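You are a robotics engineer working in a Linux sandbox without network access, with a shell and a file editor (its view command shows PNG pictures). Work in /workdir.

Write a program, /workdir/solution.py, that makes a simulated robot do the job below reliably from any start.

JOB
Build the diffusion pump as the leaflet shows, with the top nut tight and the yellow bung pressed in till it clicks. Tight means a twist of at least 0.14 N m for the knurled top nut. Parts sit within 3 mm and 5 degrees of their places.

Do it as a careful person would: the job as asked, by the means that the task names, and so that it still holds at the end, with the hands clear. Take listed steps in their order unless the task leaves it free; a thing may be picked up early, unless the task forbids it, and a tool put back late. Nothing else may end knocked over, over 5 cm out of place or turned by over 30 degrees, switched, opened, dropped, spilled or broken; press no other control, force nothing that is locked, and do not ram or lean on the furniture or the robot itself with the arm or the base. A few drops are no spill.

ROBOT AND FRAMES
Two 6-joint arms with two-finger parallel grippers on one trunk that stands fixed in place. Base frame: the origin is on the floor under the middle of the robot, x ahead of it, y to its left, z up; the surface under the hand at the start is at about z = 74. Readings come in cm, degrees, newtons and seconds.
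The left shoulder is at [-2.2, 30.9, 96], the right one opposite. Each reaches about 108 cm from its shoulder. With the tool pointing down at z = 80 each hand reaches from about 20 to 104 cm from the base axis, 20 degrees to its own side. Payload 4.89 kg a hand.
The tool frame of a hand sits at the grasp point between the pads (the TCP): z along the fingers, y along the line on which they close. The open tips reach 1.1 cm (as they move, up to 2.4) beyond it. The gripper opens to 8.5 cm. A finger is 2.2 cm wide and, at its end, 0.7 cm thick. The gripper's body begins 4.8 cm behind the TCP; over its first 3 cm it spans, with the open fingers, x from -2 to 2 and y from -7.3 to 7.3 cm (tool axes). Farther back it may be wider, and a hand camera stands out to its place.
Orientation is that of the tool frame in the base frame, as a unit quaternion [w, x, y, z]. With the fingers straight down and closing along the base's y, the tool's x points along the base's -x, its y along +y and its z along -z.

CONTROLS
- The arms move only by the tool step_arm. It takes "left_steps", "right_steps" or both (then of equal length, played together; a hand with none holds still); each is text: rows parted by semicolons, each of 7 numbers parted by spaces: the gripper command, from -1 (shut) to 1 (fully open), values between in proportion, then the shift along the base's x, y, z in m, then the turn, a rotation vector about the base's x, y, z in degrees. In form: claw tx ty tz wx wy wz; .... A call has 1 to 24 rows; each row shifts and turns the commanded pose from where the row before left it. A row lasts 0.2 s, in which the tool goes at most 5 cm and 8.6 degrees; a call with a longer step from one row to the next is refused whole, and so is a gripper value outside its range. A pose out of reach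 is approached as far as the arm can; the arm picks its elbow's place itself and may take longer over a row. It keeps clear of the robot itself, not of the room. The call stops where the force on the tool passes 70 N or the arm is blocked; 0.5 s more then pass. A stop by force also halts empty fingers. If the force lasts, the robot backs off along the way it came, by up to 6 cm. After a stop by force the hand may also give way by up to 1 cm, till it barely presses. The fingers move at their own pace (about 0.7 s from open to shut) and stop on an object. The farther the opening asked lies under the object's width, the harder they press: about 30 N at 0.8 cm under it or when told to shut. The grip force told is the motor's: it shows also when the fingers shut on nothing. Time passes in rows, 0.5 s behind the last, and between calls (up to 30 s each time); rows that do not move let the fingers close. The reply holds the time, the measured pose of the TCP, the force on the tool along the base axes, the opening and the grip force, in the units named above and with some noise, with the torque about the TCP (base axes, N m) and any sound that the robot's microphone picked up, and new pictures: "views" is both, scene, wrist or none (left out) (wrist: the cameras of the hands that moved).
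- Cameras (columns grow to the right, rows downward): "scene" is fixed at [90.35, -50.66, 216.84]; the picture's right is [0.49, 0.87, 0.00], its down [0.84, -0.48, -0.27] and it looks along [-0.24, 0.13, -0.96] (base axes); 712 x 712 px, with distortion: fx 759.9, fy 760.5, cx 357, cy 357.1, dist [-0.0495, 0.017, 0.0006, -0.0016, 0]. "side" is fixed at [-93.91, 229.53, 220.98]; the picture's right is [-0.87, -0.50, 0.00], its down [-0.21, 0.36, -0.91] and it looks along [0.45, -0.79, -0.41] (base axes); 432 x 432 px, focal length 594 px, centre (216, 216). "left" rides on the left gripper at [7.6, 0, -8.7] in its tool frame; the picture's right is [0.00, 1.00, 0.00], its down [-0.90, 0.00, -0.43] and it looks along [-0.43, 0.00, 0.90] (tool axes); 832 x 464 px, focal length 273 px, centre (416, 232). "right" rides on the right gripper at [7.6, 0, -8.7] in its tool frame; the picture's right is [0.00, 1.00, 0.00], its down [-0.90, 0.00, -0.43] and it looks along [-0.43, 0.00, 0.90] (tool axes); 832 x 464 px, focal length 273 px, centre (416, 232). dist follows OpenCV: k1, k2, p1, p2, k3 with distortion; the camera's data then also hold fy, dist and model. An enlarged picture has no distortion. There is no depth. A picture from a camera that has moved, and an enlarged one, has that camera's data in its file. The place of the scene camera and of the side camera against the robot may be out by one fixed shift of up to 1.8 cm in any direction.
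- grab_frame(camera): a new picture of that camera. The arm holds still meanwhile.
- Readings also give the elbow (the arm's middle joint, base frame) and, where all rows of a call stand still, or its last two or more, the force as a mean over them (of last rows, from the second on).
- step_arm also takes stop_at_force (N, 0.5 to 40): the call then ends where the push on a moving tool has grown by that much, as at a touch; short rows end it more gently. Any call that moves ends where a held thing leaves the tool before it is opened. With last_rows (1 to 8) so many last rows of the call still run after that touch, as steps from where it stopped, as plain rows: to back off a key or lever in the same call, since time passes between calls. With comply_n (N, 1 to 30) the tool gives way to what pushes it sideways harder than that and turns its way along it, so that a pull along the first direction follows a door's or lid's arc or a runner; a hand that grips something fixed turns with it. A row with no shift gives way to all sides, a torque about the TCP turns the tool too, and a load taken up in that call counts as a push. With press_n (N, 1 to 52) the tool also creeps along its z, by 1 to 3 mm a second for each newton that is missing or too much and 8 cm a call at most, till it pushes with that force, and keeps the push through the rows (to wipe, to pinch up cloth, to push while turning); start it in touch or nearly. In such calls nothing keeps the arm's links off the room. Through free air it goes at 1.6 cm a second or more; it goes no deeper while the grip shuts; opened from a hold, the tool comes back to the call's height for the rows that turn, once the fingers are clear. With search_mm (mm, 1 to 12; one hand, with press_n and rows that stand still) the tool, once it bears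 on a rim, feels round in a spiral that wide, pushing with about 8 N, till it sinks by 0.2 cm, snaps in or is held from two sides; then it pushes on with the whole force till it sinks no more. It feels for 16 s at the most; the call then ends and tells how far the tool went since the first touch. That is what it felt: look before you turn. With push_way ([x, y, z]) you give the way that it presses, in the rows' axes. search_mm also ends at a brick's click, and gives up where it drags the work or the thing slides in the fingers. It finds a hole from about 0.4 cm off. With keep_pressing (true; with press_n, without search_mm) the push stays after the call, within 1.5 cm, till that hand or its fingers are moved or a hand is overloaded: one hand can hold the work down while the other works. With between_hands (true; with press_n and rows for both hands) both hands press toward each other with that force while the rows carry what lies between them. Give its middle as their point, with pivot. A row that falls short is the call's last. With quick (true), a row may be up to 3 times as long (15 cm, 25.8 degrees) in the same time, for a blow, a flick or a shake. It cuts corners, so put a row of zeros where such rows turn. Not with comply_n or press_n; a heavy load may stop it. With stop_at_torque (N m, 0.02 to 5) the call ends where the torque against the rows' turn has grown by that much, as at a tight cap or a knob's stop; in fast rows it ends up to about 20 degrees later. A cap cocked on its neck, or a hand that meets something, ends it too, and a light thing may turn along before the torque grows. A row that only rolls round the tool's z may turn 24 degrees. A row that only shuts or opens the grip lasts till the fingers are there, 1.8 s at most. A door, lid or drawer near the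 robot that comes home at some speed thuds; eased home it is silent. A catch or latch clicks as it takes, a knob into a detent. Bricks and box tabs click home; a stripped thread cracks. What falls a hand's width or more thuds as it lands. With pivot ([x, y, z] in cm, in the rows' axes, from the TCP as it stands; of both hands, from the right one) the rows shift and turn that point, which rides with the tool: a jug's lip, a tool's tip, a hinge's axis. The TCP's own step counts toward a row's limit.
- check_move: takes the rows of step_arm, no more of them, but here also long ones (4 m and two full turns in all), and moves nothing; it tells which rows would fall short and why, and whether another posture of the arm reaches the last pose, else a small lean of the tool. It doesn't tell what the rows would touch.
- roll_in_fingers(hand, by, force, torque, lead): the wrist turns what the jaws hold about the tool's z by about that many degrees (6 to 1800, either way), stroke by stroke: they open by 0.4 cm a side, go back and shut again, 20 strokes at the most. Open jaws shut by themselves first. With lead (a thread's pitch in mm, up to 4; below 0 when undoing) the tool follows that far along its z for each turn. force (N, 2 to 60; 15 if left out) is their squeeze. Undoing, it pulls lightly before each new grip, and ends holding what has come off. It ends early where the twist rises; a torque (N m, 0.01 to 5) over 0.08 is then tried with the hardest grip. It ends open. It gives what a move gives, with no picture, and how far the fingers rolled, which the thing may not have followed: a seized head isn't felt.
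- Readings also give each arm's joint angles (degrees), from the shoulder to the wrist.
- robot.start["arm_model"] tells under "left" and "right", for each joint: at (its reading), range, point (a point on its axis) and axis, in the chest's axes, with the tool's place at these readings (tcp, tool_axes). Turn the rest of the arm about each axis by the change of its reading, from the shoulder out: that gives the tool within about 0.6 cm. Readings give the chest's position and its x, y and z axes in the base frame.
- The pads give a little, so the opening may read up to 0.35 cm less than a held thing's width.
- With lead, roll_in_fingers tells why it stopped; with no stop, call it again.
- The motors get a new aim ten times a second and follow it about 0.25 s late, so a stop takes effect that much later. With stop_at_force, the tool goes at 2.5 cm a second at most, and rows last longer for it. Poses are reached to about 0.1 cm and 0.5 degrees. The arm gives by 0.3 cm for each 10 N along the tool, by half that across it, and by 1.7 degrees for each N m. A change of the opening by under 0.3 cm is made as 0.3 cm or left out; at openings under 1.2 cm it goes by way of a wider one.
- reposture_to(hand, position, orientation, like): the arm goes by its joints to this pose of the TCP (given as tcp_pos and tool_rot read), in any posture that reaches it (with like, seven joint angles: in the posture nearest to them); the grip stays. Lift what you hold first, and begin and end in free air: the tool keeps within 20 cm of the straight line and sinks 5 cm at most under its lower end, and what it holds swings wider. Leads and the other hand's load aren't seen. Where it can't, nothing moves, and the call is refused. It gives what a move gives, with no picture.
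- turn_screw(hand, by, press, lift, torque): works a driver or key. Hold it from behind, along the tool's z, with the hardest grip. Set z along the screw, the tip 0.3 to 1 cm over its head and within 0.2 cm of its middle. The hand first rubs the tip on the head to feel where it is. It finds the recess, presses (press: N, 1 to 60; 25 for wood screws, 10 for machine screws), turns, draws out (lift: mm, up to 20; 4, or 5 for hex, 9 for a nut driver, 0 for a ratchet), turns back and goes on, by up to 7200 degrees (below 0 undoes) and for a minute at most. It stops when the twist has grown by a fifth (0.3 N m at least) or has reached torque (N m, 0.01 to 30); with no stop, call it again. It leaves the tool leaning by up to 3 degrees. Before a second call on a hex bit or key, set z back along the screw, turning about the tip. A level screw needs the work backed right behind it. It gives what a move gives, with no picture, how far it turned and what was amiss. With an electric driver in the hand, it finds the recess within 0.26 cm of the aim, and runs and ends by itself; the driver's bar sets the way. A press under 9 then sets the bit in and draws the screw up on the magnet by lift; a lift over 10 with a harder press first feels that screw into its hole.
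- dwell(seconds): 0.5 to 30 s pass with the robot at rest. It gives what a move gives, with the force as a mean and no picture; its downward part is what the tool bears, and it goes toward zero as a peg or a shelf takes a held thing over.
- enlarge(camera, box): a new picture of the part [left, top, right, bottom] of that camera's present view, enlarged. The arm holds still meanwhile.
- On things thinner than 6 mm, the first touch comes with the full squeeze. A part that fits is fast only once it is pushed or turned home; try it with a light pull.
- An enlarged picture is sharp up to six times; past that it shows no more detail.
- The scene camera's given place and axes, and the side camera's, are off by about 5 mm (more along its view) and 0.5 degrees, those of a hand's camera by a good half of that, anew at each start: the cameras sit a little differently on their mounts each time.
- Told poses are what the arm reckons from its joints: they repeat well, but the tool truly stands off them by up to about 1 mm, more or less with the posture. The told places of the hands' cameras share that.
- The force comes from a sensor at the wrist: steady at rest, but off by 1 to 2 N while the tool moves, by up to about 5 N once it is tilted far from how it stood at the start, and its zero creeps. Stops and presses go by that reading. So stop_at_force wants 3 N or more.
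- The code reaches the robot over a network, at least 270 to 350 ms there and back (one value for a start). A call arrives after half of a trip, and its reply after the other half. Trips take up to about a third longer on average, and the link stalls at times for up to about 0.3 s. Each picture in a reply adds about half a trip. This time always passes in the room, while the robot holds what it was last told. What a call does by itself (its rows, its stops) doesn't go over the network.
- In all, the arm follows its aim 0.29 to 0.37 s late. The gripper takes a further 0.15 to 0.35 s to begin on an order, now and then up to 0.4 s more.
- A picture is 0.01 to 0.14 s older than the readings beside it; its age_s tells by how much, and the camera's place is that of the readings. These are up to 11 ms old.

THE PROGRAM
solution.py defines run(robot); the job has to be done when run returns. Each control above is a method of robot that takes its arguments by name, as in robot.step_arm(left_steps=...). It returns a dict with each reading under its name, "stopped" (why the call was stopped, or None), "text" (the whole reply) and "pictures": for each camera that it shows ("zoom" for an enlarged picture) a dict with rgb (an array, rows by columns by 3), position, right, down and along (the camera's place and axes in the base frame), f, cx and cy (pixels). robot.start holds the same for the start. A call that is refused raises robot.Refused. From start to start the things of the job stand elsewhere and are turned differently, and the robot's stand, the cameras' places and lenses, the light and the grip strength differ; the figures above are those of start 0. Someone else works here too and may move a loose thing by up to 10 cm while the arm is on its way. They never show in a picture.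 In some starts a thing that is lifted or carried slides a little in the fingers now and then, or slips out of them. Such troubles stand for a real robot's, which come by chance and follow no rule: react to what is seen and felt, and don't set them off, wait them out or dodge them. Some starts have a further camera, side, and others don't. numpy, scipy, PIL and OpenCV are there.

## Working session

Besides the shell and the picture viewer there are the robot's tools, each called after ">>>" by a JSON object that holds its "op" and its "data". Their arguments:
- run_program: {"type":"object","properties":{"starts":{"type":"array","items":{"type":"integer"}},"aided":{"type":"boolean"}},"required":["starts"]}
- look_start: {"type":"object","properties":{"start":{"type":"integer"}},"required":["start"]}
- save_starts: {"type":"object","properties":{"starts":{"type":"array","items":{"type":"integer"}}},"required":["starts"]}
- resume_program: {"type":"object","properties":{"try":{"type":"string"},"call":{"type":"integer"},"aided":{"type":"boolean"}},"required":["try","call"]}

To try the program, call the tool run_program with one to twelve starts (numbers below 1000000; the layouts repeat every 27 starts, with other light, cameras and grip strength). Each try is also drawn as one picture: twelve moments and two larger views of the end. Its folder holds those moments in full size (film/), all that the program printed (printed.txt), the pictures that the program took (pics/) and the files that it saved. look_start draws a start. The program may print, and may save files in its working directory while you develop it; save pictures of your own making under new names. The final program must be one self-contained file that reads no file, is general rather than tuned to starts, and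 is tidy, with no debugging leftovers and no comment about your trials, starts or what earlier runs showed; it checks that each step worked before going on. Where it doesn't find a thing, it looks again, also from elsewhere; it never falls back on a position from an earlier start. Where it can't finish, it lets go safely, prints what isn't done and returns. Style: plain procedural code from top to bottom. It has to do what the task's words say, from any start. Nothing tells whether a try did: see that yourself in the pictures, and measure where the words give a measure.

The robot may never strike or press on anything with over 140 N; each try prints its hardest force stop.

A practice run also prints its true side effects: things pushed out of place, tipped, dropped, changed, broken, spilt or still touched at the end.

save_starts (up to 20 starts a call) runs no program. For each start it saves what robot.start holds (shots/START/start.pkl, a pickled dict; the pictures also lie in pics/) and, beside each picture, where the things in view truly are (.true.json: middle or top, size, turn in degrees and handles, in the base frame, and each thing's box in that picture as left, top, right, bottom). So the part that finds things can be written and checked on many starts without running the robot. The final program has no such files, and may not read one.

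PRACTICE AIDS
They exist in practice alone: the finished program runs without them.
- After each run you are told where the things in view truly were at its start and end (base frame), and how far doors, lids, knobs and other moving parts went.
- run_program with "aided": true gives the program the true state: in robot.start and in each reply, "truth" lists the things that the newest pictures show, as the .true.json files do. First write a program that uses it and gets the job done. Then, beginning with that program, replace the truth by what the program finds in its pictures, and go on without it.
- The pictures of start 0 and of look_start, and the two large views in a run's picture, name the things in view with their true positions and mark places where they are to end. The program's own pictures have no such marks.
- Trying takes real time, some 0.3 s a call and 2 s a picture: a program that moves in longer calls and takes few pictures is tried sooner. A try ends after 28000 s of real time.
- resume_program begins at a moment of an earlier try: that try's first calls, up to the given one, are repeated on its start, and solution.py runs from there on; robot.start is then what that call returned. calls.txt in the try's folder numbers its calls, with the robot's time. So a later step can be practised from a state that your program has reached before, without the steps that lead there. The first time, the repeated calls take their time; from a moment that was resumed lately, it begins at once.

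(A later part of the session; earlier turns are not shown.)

View /workdir/v/a.png

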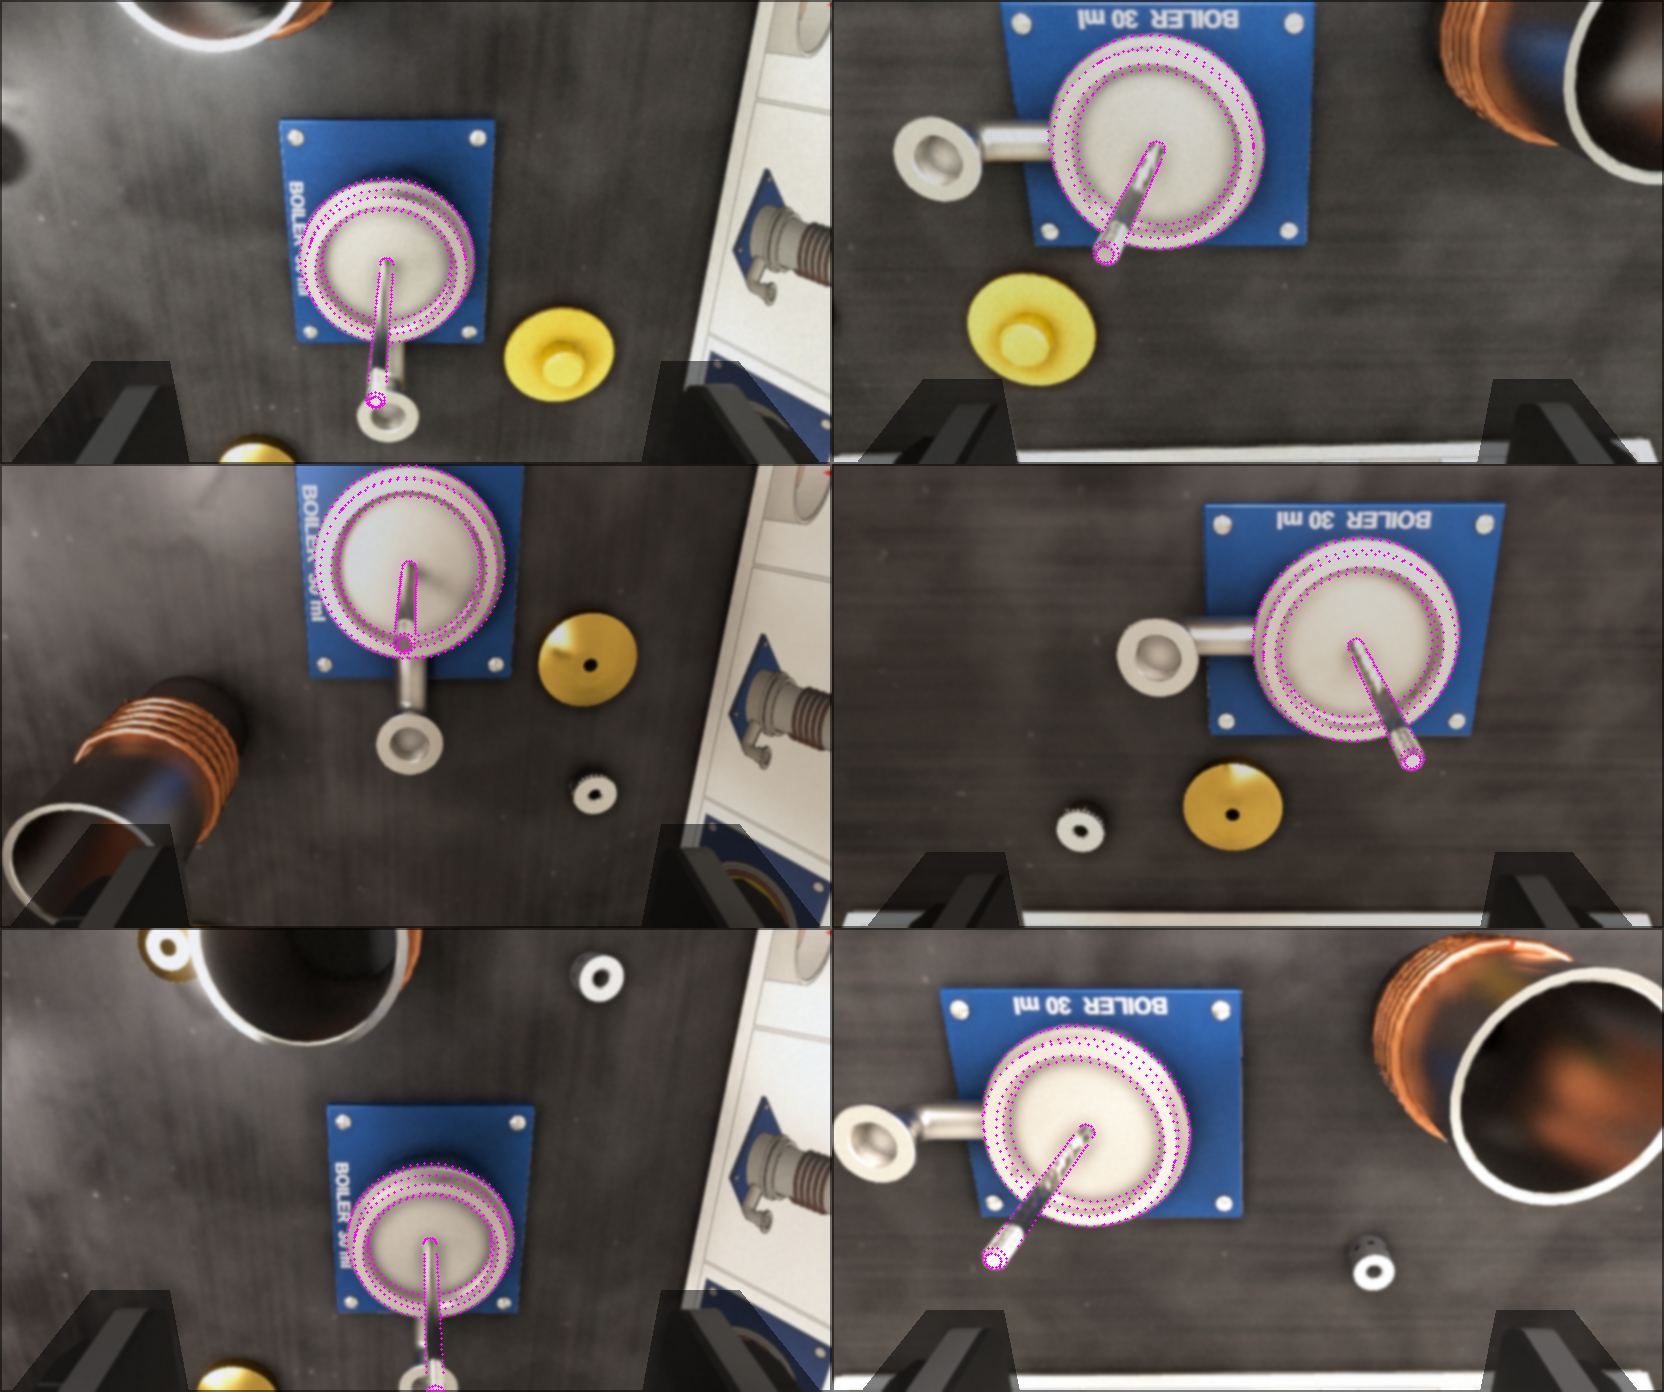

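```bash
cd /workdir && ls -la && ls src runs v | head -100 && cat src/a_head.py
```

```text
total 96
drwxr-xr-x  8 agent agent 4096 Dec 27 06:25 .
drwxr-xr-x 22 root  root  4096 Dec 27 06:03 ..
-rw-r--r--  1 agent agent  176 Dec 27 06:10 cal0.npy
-rw-r--r--  1 agent agent 1126 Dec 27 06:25 dev.py
-rw-r--r--  1 agent agent 1830 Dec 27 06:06 lib0.py
-rw-r--r--  1 agent agent  715 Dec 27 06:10 m1.py
-rw-r--r--  1 agent agent 2025 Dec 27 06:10 m2.py
-rw-r--r--  1 agent agent 1206 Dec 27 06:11 m3.py
-rw-r--r--  1 agent agent 1094 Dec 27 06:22 m4.py
-rw-r--r--  1 agent agent 2377 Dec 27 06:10 meas.py
-rw-r--r--  1 agent agent 2382 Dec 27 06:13 meas_in.py
-rw-r--r--  1 agent agent  628 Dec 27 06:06 mont.py
-rw-r--r--  1 agent agent 4394 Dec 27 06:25 mounts.pkl
drwxr-xr-x  2 agent agent 4096 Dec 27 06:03 pics
-rw-r--r--  1 agent agent 1147 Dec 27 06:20 rect.py
drwxr-xr-x 19 agent agent 4096 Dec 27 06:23 runs
drwxr-xr-x 16 agent agent 4096 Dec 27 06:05 shots
-rw-r--r--  1 agent agent 2507 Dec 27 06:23 solution.py
drwxr-xr-x  2 agent agent 4096 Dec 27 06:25 src
drwxr-xr-x  3 agent agent 4096 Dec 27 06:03 start0
-rw-r--r--  1 agent agent  677 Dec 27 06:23 t.py
-rw-r--r--  1 agent agent  714 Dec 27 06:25 t1.py
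drwxr-xr-x  2 agent agent 4096 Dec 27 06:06 v
runs:
002_start0
003_start0
004_start0
005_start0
006_start0
006_start1
006_start10
006_start11
006_start2
006_start3
006_start4
006_start5
006_start6
006_start7
006_start8
006_start9
007_start2

src:
a_head.py
b_vision.py

v:
a.png
b.png
"""Builds the diffusion pump in the leaflet's order.

The hand cameras find the bench, the boiler and the parts by their outlines. Each part is
picked up, measured in the fingers, put on the boiler's axis and checked there.

Lengths are in cm, angles in degrees, all in the base frame. A hand's pose is
[x, y, z, yaw, lean]: the fingers always close along a level line. A part's place is
(foot, axis): the middle of its underside and the direction of its top.
"""
import cv2
import numpy as np
from scipy.optimize import least_squares
from scipy.spatial.transform import Rotation

UP = np.array([0.0, 0.0, 1.0])

# The work cell, measured from the bench's near right corner.
BENCH_Z = 74.0
BENCH_SIZE = np.array([80.0, 126.0])
SHELF_CORNER = np.array([-10.3, 36.0])
BINDER_CORNER = np.array([53.0, 11.8])
BOWL_MIDDLE = np.array([71.5, 117.0])
LEAFLET_WIDTH, LEAFLET_HEIGHT, LEAFLET_DEPTH, LEAFLET_SLOPE = 42.0, 26.5, 19.3, 0.46

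# The boiler: heights over the bench, and how far its side port stands from the rod.
ROD_TOP, PORT_TOP, PORT_OUT = 13.8, 4.9, 7.8

NUT_TORQUE = 0.2
NUT_PITCH_MM = 1.0


def bored(radius, height):
    return [(0.35, 0), (radius, 0), (radius, height), (0.41, height), (0.35, height - 0.06), (0.35, 0.06)]


def skirt(radius):
    return [(radius - 0.15, 0), (radius, 0), (radius, 0.87), (0.92, 1.5), (0.35, 1.5), (0.35, 0.9), (radius - 0.15, 0.9)]


# Cross sections as (radius, height), counterclockwise.
SECTION = {
    "splash plate": bored(2.2, 0.9),
    "large chimney": bored(1.8, 2.4),
    "large skirt": skirt(2.35),
    "medium chimney": bored(1.3, 2.2),
    "medium skirt": skirt(1.9),
    "small chimney": bored(0.9, 2.0),
    "small skirt": skirt(1.5),
    "top nut": bored(1.1, 1.2),
    "cold cap": [(1.3, 0), (1.65, 0), (1.65, 1.42), (1.45, 1.6), (0, 1.6), (0, 1.2), (1.3, 1.2)],
    "barrel": [(2.6, 0), (2.85, 0), (2.85, 12.4), (2.6, 12.4)],
    "bung": [(0, 0), (2.55, 0), (2.55, 0.7), (2.9, 0.7), (2.9, 0.96), (1.1, 1.0), (1.1, 2.2), (0.9, 2.4), (0, 2.4)],
    "boiler": [(0, 3.0), (4.0, 3.0), (4.0, 3.4), (3.6, 3.4), (3.6, 4.4), (3.15, 4.4), (2.95, 4.2), (2.95, 3.4),
               (0.3, 3.4), (0.3, ROD_TOP - 0.1), (0.2, ROD_TOP), (0, ROD_TOP)],
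    "port": [(0, -0.3), (1.5, -0.3), (1.5, 0), (0.85, 0), (0.85, -0.25), (0, -0.25)],
}
RADIUS = {name: max(r for r, _ in section) for name, section in SECTION.items()}
HEIGHT = {name: max(z for _, z in section) for name, section in SECTION.items()}

# The leaflet's steps: the part, the height of its foot over the bench when it is in place,
# the width at which it is gripped, and the height over its foot that the finger tips go down to.
STEPS = [
    ("splash plate", 3.4, 4.4, 0.15),
    ("large chimney", 4.3, 3.6, 1.0),
    ("large skirt", 5.8, 4.7, 0.15),
    ("medium chimney", 7.3, 2.6, 0.7),
    ("medium skirt", 8.6, 3.8, 0.15),
    ("small chimney", 10.1, 1.8, 0.5),
    ("small skirt", 11.2, 3.0, 0.15),
    ("top nut", 12.7, 2.2, 0.2),
    ("cold cap", 12.7, 3.3, 0.2),
    ("barrel", 3.4, 5.7, 9.4),
    ("bung", 15.1, 2.2, 1.15),
]
PARTS = [step[0] for step in STEPS]
SEAT = {step[0]: BENCH_Z + step[1] for step in STEPS}
WIDTH = {step[0]: step[2] for step in STEPS}
TIP_LEVEL = {step[0]: step[3] for step in STEPS}
COLOURED = {"large skirt", "medium skirt", "small skirt", "cold cap", "bung"}

CAMERA_AT = np.array([7.6, 0.0, -8.65])
CAMERA_AXES = np.array([[0, 1, 0], [-0.903, 0, -0.43], [-0.43, 0, 0.903]]).T
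CAMERA_F, CAMERA_MIDDLE = 272.8, np.array([416.0, 232.0])
OPEN = 8.5

world = {}


class Trouble(Exception):
    """A step did not go as it should; the text tells what was seen or felt."""


def unit(vector):
    return vector / np.linalg.norm(vector, axis=-1, keepdims=True)


def turn(degrees):
    return Rotation.from_rotvec(degrees, degrees=True).as_matrix()


def heading(degrees):
    angle = np.radians(degrees)
    return np.stack([np.cos(angle), np.sin(angle), 0 * angle], -1)


def angle_between(a, b):
    return np.degrees(np.arccos(np.clip(a @ b, -1, 1)))


def grid(*spans):
    """All offsets within the given (half span, step) along x, y and z."""
    axes = [np.arange(-round(half / step), round(half / step) + 1) * step for half, step in spans]
    points = np.stack(np.meshgrid(*axes, indexing="ij"), -1).reshape(-1, len(spans))
    return np.pad(points, ((0, 0), (0, 3 - len(spans))))


def tool_axes(pose):
    """The tool's x, y and z axes as columns, for one pose or many."""
    pose = np.asarray(pose, float)
    ahead, lean = heading(pose[..., 3]), np.radians(pose[..., 4:5])
    along = np.sin(lean) * ahead - np.cos(lean) * UP
    across = heading(pose[..., 3] + 90)
    return np.stack([np.cross(across, along), across, along], -1)


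def finger_reach(gap):
    """How far the finger tips stand beyond the TCP at this opening."""
    return np.sqrt(5.75 ** 2 - (gap / 2 - 0.55) ** 2) - 3.3
```

```bash
cd /workdir && cat src/b_vision.py && cat dev.py && cat t1.py && cat lib0.py
```

```text
# ---------------------------------------------------------------- pictures and outlines

def make_view(picture, mount, gap):
    """A hand camera's picture with its corrected place, its edges and where the fingers cover it."""
    told = np.array(picture["position"]), np.stack([picture[k] for k in ("right", "down", "along")], 1)
    view = {"told": told, "f": picture["f"], "middle": np.array([picture["cx"], picture["cy"]]) - 0.5}
    view["eye"], view["axes"] = mounted(told, mount)
    zoomed = picture["f"] > 1.5 * CAMERA_F
    view["rgb"] = cv2.GaussianBlur(picture["rgb"].astype(np.float32), (0, 0), 1.3 if zoomed else 0.8)
    view["open"] = finger_mask(view, gap)
    return view


def mounted(told, mount):
    return told[0] + told[1] @ mount[:3], told[1] @ turn(mount[3:])


def project(view, points):
    local = (np.asarray(points) - view["eye"]) @ view["axes"]
    return local[..., :2] / np.maximum(local[..., 2:], 0.1) * view["f"] + view["middle"]


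def on_level(view, pixels, z):
    """The points at height z that these pixels show."""
    flat = (np.asarray(pixels, float) - view["middle"]) / view["f"]
    rays = np.concatenate([flat, np.ones_like(flat[..., :1])], -1) @ view["axes"].T
    return view["eye"] + rays * (z - view["eye"][2]) / np.minimum(rays[..., 2:], -1e-3)


def pixels_per_cm(view, point):
    return view["f"] / max((point - view["eye"]) @ view["axes"][:, 2], 1.0)


def lookup(image, pixels, outside=0):
    columns, rows = np.round(pixels[..., 0]).astype(int), np.round(pixels[..., 1]).astype(int)
    inside = (columns >= 0) & (columns < image.shape[1]) & (rows >= 0) & (rows < image.shape[0])
    values = image[rows * inside, columns * inside]
    values[~inside] = outside
    return values


def cover(view, mask, points, grow=0):
    """Clears the mask where the hull of these points lies in the picture."""
    hull = cv2.convexHull(np.clip(project(view, points), -2e4, 2e4).astype(np.int32))
    cv2.fillConvexPoly(mask, hull, 0)
    if grow:
        cv2.polylines(mask, [hull], True, 0, 2 * grow)


def finger_mask(view, gap):
    mask = np.ones(view["rgb"].shape[:2], np.uint8)
    mask[:2], mask[-2:], mask[:, :2], mask[:, -2:] = 0, 0, 0, 0
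    tip, inner = finger_reach(gap), gap / 2
    blocks = [((-1.2, 1.2), (inner + 0.05, inner + 1.4), (tip - 3.8, tip + 0.1)),
              ((-1.6, 1.6), (inner - 0.1, inner + 3.4), (tip - 6.0, tip - 3.4)),
              ((-2.0, 2.0), (0.0, 7.4), (-8.0, -4.5))]
    axes = view["told"][1] @ CAMERA_AXES.T
    tcp = view["told"][0] - axes @ CAMERA_AT
    for xs, ys, zs in blocks:
        for side in (-1, 1):
            corners = np.array([[x, side * y, z] for x in xs for y in ys for z in zs])
            cover(view, mask, tcp + corners @ axes.T)
    return mask


def edge_maps(view):
    """The picture's edges, and for each of eight directions the distance to the next such edge."""
    if "edges" not in view:
        across = cv2.Sobel(view["rgb"], cv2.CV_32F, 1, 0) / 8
        down = cv2.Sobel(view["rgb"], cv2.CV_32F, 0, 1) / 8
        strongest = (across ** 2 + down ** 2).argmax(2)[..., None]
        across, down = (np.take_along_axis(g, strongest, 2)[..., 0] for g in (across, down))
        view["grain"] = max(float(np.median(np.hypot(across, down))), 0.4)
        edges = cv2.Canny((across * 50).astype(np.int16), (down * 50).astype(np.int16),
                          125 * view["grain"], 225 * view["grain"], L2gradient=True) > 0
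        direction = np.arctan2(down, across) / np.pi * 8
        distances = []
        for sector in range(8):
            fits = edges & (np.abs((direction - sector + 4) % 8 - 4) < 1.0)
            distances.append(cv2.distanceTransform((~fits).astype(np.uint8), cv2.DIST_L2, 3))
        view["edges"], view["strength"], view["distances"] = edges, np.hypot(across, down), np.stack(distances)
    return view["distances"]


def solid_of(name):
    """The cross section as a raster of 50 pixels a cm, with its origin at radius 0 and height -1."""
    solids = world.setdefault("solids", {})
    if name not in solids:
        solid = np.zeros((800, 220), np.uint8)
        cv2.fillPoly(solid, [np.round((np.array(SECTION[name]) + [0, 1]) * 50).astype(np.int32)], 1)
        solids[name] = cv2.erode(solid, np.ones((3, 3), np.uint8))
    return solids[name]


def frame_of(axis):
    side = unit(np.cross(axis, [0.0, 1.0, 0.0] if abs(axis[1]) < 0.9 else UP))
    return np.stack([side, np.cross(axis, side), axis], 1)


def outline(name, place, eye):
    """The edge points that show from the eye, from the part's foot, with their tangents and weights."""
    foot, axis = place
    frame = frame_of(axis)
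    eye = (eye - foot) @ frame
    section = np.array(SECTION[name], float)
    points, tangents, weights = [], [], []
    for (r, z), (next_r, next_z) in zip(section, np.roll(section, -1, 0)):
        if r > 0:
            ring = heading(np.linspace(0, 360, int(12 + 16 * r), endpoint=False))
            points.append(r * ring + z * UP)
            tangents.append(np.cross(UP, ring))
            weights.append(np.full(len(ring), 0.4 if foot[2] + z * axis[2] < BENCH_Z + 0.1 and axis[2] > 0.9 else 1.0))
        if next_z - z > 0.5 and r > 0:
            cosine = (r + (next_r - r) / (next_z - z) * (eye[2] - z)) / max(np.hypot(eye[0], eye[1]), 1e-6)
            if abs(cosine) < 1:
                share = np.linspace(0.1, 0.9, int(2 + 2.5 * (next_z - z)))[:, None]
                for side in (-1, 1):
                    out = heading(np.degrees(np.arctan2(eye[1], eye[0]) + side * np.arccos(cosine)))
                    low, high = r * out + z * UP, next_r * out + next_z * UP
                    points.append(low + share * (high - low))
                    tangents.append(np.tile(unit(high - low), (len(share), 1)))
                    weights.append(np.full(len(share), 0.6))
    points, tangents, weights = (np.concatenate(a) for a in (points, tangents, weights))
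    steps = np.r_[np.arange(0.05, 1, 0.05), np.arange(1, np.hypot(2 * RADIUS[name], HEIGHT[name]), 0.13)]
    rays = points[:, None] + steps[:, None] * unit(eye - points)[:, None]
    cells = np.stack([np.hypot(rays[..., 0], rays[..., 1]), rays[..., 2] + 1], -1) * 50
    shown = ~lookup(solid_of(name), cells).any(1)
    return points[shown] @ frame.T, tangents[shown] @ frame.T, weights[shown]


def image_normals(view, points, tangents):
    along = project(view, points + 0.01 * tangents) - project(view, points)
    return unit(np.stack([along[:, 1], -along[:, 0]], 1) + 1e-9)


def agreement(view, name, place, offsets, tolerance):
    """For each offset of the place, the share of the outline that lies on like-directed edges."""
    points, tangents, weights = outline(name, place, view["eye"])
    points = points + place[0]
    normals = image_normals(view, points, tangents)
    sector = np.round(np.arctan2(normals[:, 1], normals[:, 0]) / np.pi * 8).astype(int) % 8
    pixels = project(view, points + offsets[:, None])
    seen = lookup(view["open"], pixels) > 0
    columns, rows = (np.round(pixels[..., k]).astype(int) * seen for k in (0, 1))
    near = np.clip(1 - (edge_maps(view)[sector, rows, columns] / tolerance) ** 2, 0, 1)
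    return (near * seen) @ weights / np.maximum(seen @ weights, 0.7 * weights.sum())


def search(view, name, places, offsets, step):
    """The best of these places, each tried at all offsets, with its agreement."""
    tolerance = max(2.0, 1.2 * step * pixels_per_cm(view, places[0][0]))
    best = (-1.0, None)
    for foot, axis in places:
        scores = agreement(view, name, (foot, axis), offsets, tolerance)
        if scores.max() > best[0]:
            best = (scores.max(), (foot + offsets[scores.argmax()], axis))
    return best


def edge_pairs(view, name, place, reach):
    """Outline points, and for each the edge that lies next to it in the picture."""
    edge_maps(view)
    points, tangents, weights = outline(name, place, view["eye"])
    pixels, normals = project(view, points + place[0]), image_normals(view, points + place[0], tangents)
    steps = np.arange(-reach - 1, reach + 1.1, 0.5)
    line = (pixels[:, None] + steps[:, None] * normals[:, None]).astype(np.float32)
    colours = cv2.remap(view["rgb"], line[..., 0], line[..., 1], cv2.INTER_LINEAR, borderMode=cv2.BORDER_REPLICATE)
    slope = np.abs(colours[:, 2:] - colours[:, :-2]).max(2)
    peaks = (slope[:, 1:-1] >= slope[:, :-2]) & (slope[:, 1:-1] > slope[:, 2:])
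    index = (peaks * np.sqrt(slope[:, 1:-1]) * np.exp(-(steps[2:-2] / reach) ** 2)).argmax(1)
    before, at, after = (slope[np.arange(len(index)), index + k] for k in (0, 1, 2))
    shift = steps[index + 2] + 0.25 * np.clip((before - after) / (before - 2 * at + after - 1e-6), -2, 2)
    weights = weights * np.clip(at / view["grain"] / 6 - 0.3, 0, 1) * lookup(view["open"], pixels) * peaks.any(1)
    return points, pixels + shift[:, None] * normals, normals, weights


def misfit(view, points, found, normals, weights, scale):
    error = ((project(view, points) - found) * normals).sum(1) / scale
    return weights * error / np.sqrt(1 + np.abs(error))


def refine(view, name, place, freedom, reaches=(5, 3, 2)):
    """Fits the place to the edges. Each row of freedom is a shift and a turn that it may make."""
    for reach in reaches:
        points, found, normals, weights = edge_pairs(view, name, place, reach)
        pivot = place[1] * HEIGHT[name] / 2

        def errors(amounts):
            move = amounts @ freedom
            moved = place[0] + pivot + move[:3] + (points - pivot) @ turn(move[3:]).T
            return np.r_[misfit(view, moved, found, normals, weights, reach / 4), amounts]

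        move = least_squares(errors, np.zeros(len(freedom)), loss="cauchy", f_scale=1.0, max_nfev=15).x @ freedom
        place = place[0] + pivot + move[:3] - turn(move[3:]) @ pivot, turn(move[3:]) @ place[1]
    return agreement(view, name, place, np.zeros((1, 3)), 2.5)[0], place


SLIDING = np.eye(6)[:2]
FLOATING = np.eye(6)[:3]


def locate(view, name, place, spread, rise=0.0):
    """Finds a part within spread of a place, and within rise over or under it."""
    step = max(spread / 9, 0.06)
    _, place = search(view, name, [place], grid((spread, step), (spread, step), (rise, 2 * step)), step)
    fine = step / 3
    _, place = search(view, name, [place], grid((1.3 * step, fine), (1.3 * step, fine), (min(rise, 2 * step), 2 * fine)), fine)
    return refine(view, name, place, FLOATING if rise else SLIDING)


def colour_fits(view, name, place):
    """Whether the part is brass, copper or yellow if it should be, and grey if not."""
    foot, axis = place
    if name == "barrel" or name not in PARTS:
        return True
    ring = heading(np.arange(0, 360, 15.0)) @ frame_of(axis).T
    toward = np.sign((view["eye"] - foot) @ axis)
    face = foot + axis * HEIGHT[name] * (0.5 + 0.4 * toward) + ring * 0.7 * RADIUS[name]
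    colours = lookup(view["rgb"], project(view, face))
    warmth = np.median((colours[:, 0] - colours[:, 2]) / (colours.max(1) + 5))
    return warmth > 0.3 if name in COLOURED else warmth < 0.4


def fit_mount(views, foot):
    """How the camera sits on its mount and where the boiler is, from views of it from several sides."""
    places = [locate(view, "boiler", (foot, UP), 1.5, 1.2)[1] for view in views]
    state = np.r_[np.zeros(6), np.mean([place[0][:2] for place in places], 0), np.zeros(3 * len(views))]
    for reach in (4, 3, 2, 2):
        pairs = [edge_pairs(view, "boiler", place, reach) for view, place in zip(views, places)]

        def feet(state):
            return np.r_[state[6:8], BENCH_Z] + state[8:].reshape(-1, 3)

        def errors(state):
            parts = [state[:3] / 0.5, state[3:6] / 0.5, state[8:] / 0.006]
            for view, foot, (points, found, normals, weights) in zip(views, feet(state), pairs):
                view["eye"], view["axes"] = mounted(view["told"], state[:6])
                parts.append(misfit(view, foot + points, found, normals, weights, 0.7))
            return np.concatenate(parts)

        state = least_squares(errors, state, max_nfev=30).x
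        errors(state)
        places = [(foot, UP) for foot in feet(state)]
    scores = [agreement(view, "boiler", place, np.zeros((1, 3)), 2.5)[0] for view, place in zip(views, places)]
    return state[:6], [place[0] for place in places], scores

import glob,pickle,numpy as np,cv2,time
np.set_printoptions(precision=3,suppress=True,linewidth=200)
exec(''.join(open(f).read() for f in sorted(glob.glob('/workdir/src/[a-y]_*.py'))))
def draw(view,name,place,im=None,col=(255,0,255)):
    if im is None:
        im=np.clip(view['rgb'],0,255).astype(np.uint8);im[view['open']==0]//=2
    P,_,_=outline(name,place,view['eye'])
    for u in project(view,P+place[0]): cv2.circle(im,tuple(np.round(u).astype(int)),1,col,-1)
    return im
def sheet(ims,cols,out='v/a.png',w=None):
    ims=[cv2.resize(i,(w,int(i.shape[0]*w/i.shape[1])),interpolation=cv2.INTER_AREA) if w else i for i in ims]
    while len(ims)%cols:ims.append(ims[0]*0)
    cv2.imwrite('/workdir/'+out,np.vstack([np.hstack(ims[i:i+cols]) for i in range(0,len(ims),cols)])[...,::-1])
NM={'splash plate':'splash plate','large chimney':'large chimney','large jet skirt':'large skirt','medium chimney':'medium chimney','medium jet skirt':'medium skirt','small chimney':'small chimney','small jet skirt':'small skirt','copper cold cap':'cold cap','pump barrel':'barrel','knurled top nut':'top nut','inlet bung':'bung'}
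from dev import *
ims=[];M={}
for s in range(12):
    L=pickle.load(open(f'runs/006_start{s}/log.pkl','rb'));t=time.time()
    views=[make_view(z,np.zeros(6),8.5) for w,z in L['cal']]
    w=make_view(L['cal'][0][0],np.zeros(6),8.5)
    lf=L['truth']['diffusion pump leaflet']['centre']
    best=max((locate(w,'boiler',(np.array([lf[0]-24.3+a,lf[1]+b,74]),UP),3,.9) for a in(-4,0,4) for b in(-4,0,4)),key=lambda r:r[0])
    m,feet,sc=fit_mount(views,np.r_[best[1][0][:2],74]);M[s]=(m,feet)
    print(s,m,feet[2],np.abs(np.array(feet)-feet[2]).max(),np.array(sc),round(time.time()-t,1))
    if s in(1,3,8):ims+=[draw(views[i],'boiler',(feet[i],UP)) for i in(1,2)]
pickle.dump(M,open('mounts.pkl','wb'));sheet(ims,2)
import numpy as np, cv2, pickle
from scipy.spatial.transform import Rotation as Rot
S={}
DOWN=np.array([[-1.,0,0],[0,1,0],[0,0,-1]])
def rz(a): return Rot.from_euler('z',a,degrees=True).as_matrix()
def ry(a): return Rot.from_euler('y',a,degrees=True).as_matrix()
def ori(yaw=0,tilt=0): return rz(yaw)@ry(-tilt)@DOWN
def note(r):
    S['r']=r; return r
def pose(h):
    r=S['r'];q=r[h+'_tool_rot']
    return np.array(r[h+'_tcp_pos']),Rot.from_quat([q[1],q[2],q[3],q[0]]).as_matrix()
def init(robot):
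    S['robot']=robot;note(robot.start);S['grip']={'left':1,'right':1}
def move(h,p=None,R=None,grip=None,step=4.5,hold=0,**kw):
    p0,R0=pose(h)
    if grip is not None:S['grip'][h]=grip
    d=np.zeros(3) if p is None else np.array(p,float)-p0
    w=np.zeros(3) if R is None else Rot.from_matrix(R@R0.T).as_rotvec(degrees=True)
    n=max(1,int(np.ceil(max(np.linalg.norm(d)/step,np.linalg.norm(w)/8))))
    row='%.3f %.6f %.6f %.6f %.4f %.4f %.4f'%(S['grip'][h],*(d/n/100),*(w/n))
    rows=[row]*n+['%.3f 0 0 0 0 0 0'%S['grip'][h]]*hold
    while rows:
        r=note(S['robot'].step_arm(**{h+'_steps':';'.join(rows[:24])},**kw));rows=rows[24:]
        if r['stopped']: print('STOP',r['stopped']);break
    return r
def camto(h,c,R,**kw):
    return move(h,np.array(c)-R@np.array([7.6,0,-8.7]),R,**kw)
def proj(pic,P):
    d=np.array(P,float)-pic['position']
    z=d@pic['along']
    return np.stack([pic['cx']+pic['f']*(d@pic['right'])/z,pic['cy']+pic['f']*(d@pic['down'])/z],-1)
def zoom(h,box):
    return S['robot'].enlarge(camera=h,box=[int(v) for v in box])['pictures']['zoom']
def grab(h):
    return S['robot'].grab_frame(camera=h)['pictures'][h]
def zoomat(h,P,w=70,pic=None):
    pic=pic or grab(h)
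    u,v=proj(pic,P);hh=w*464/832
    u=np.clip(u,w,832-w);v=np.clip(v,hh,464-hh)
    return zoom(h,[u-w,v-hh,u+w,v+hh])
```

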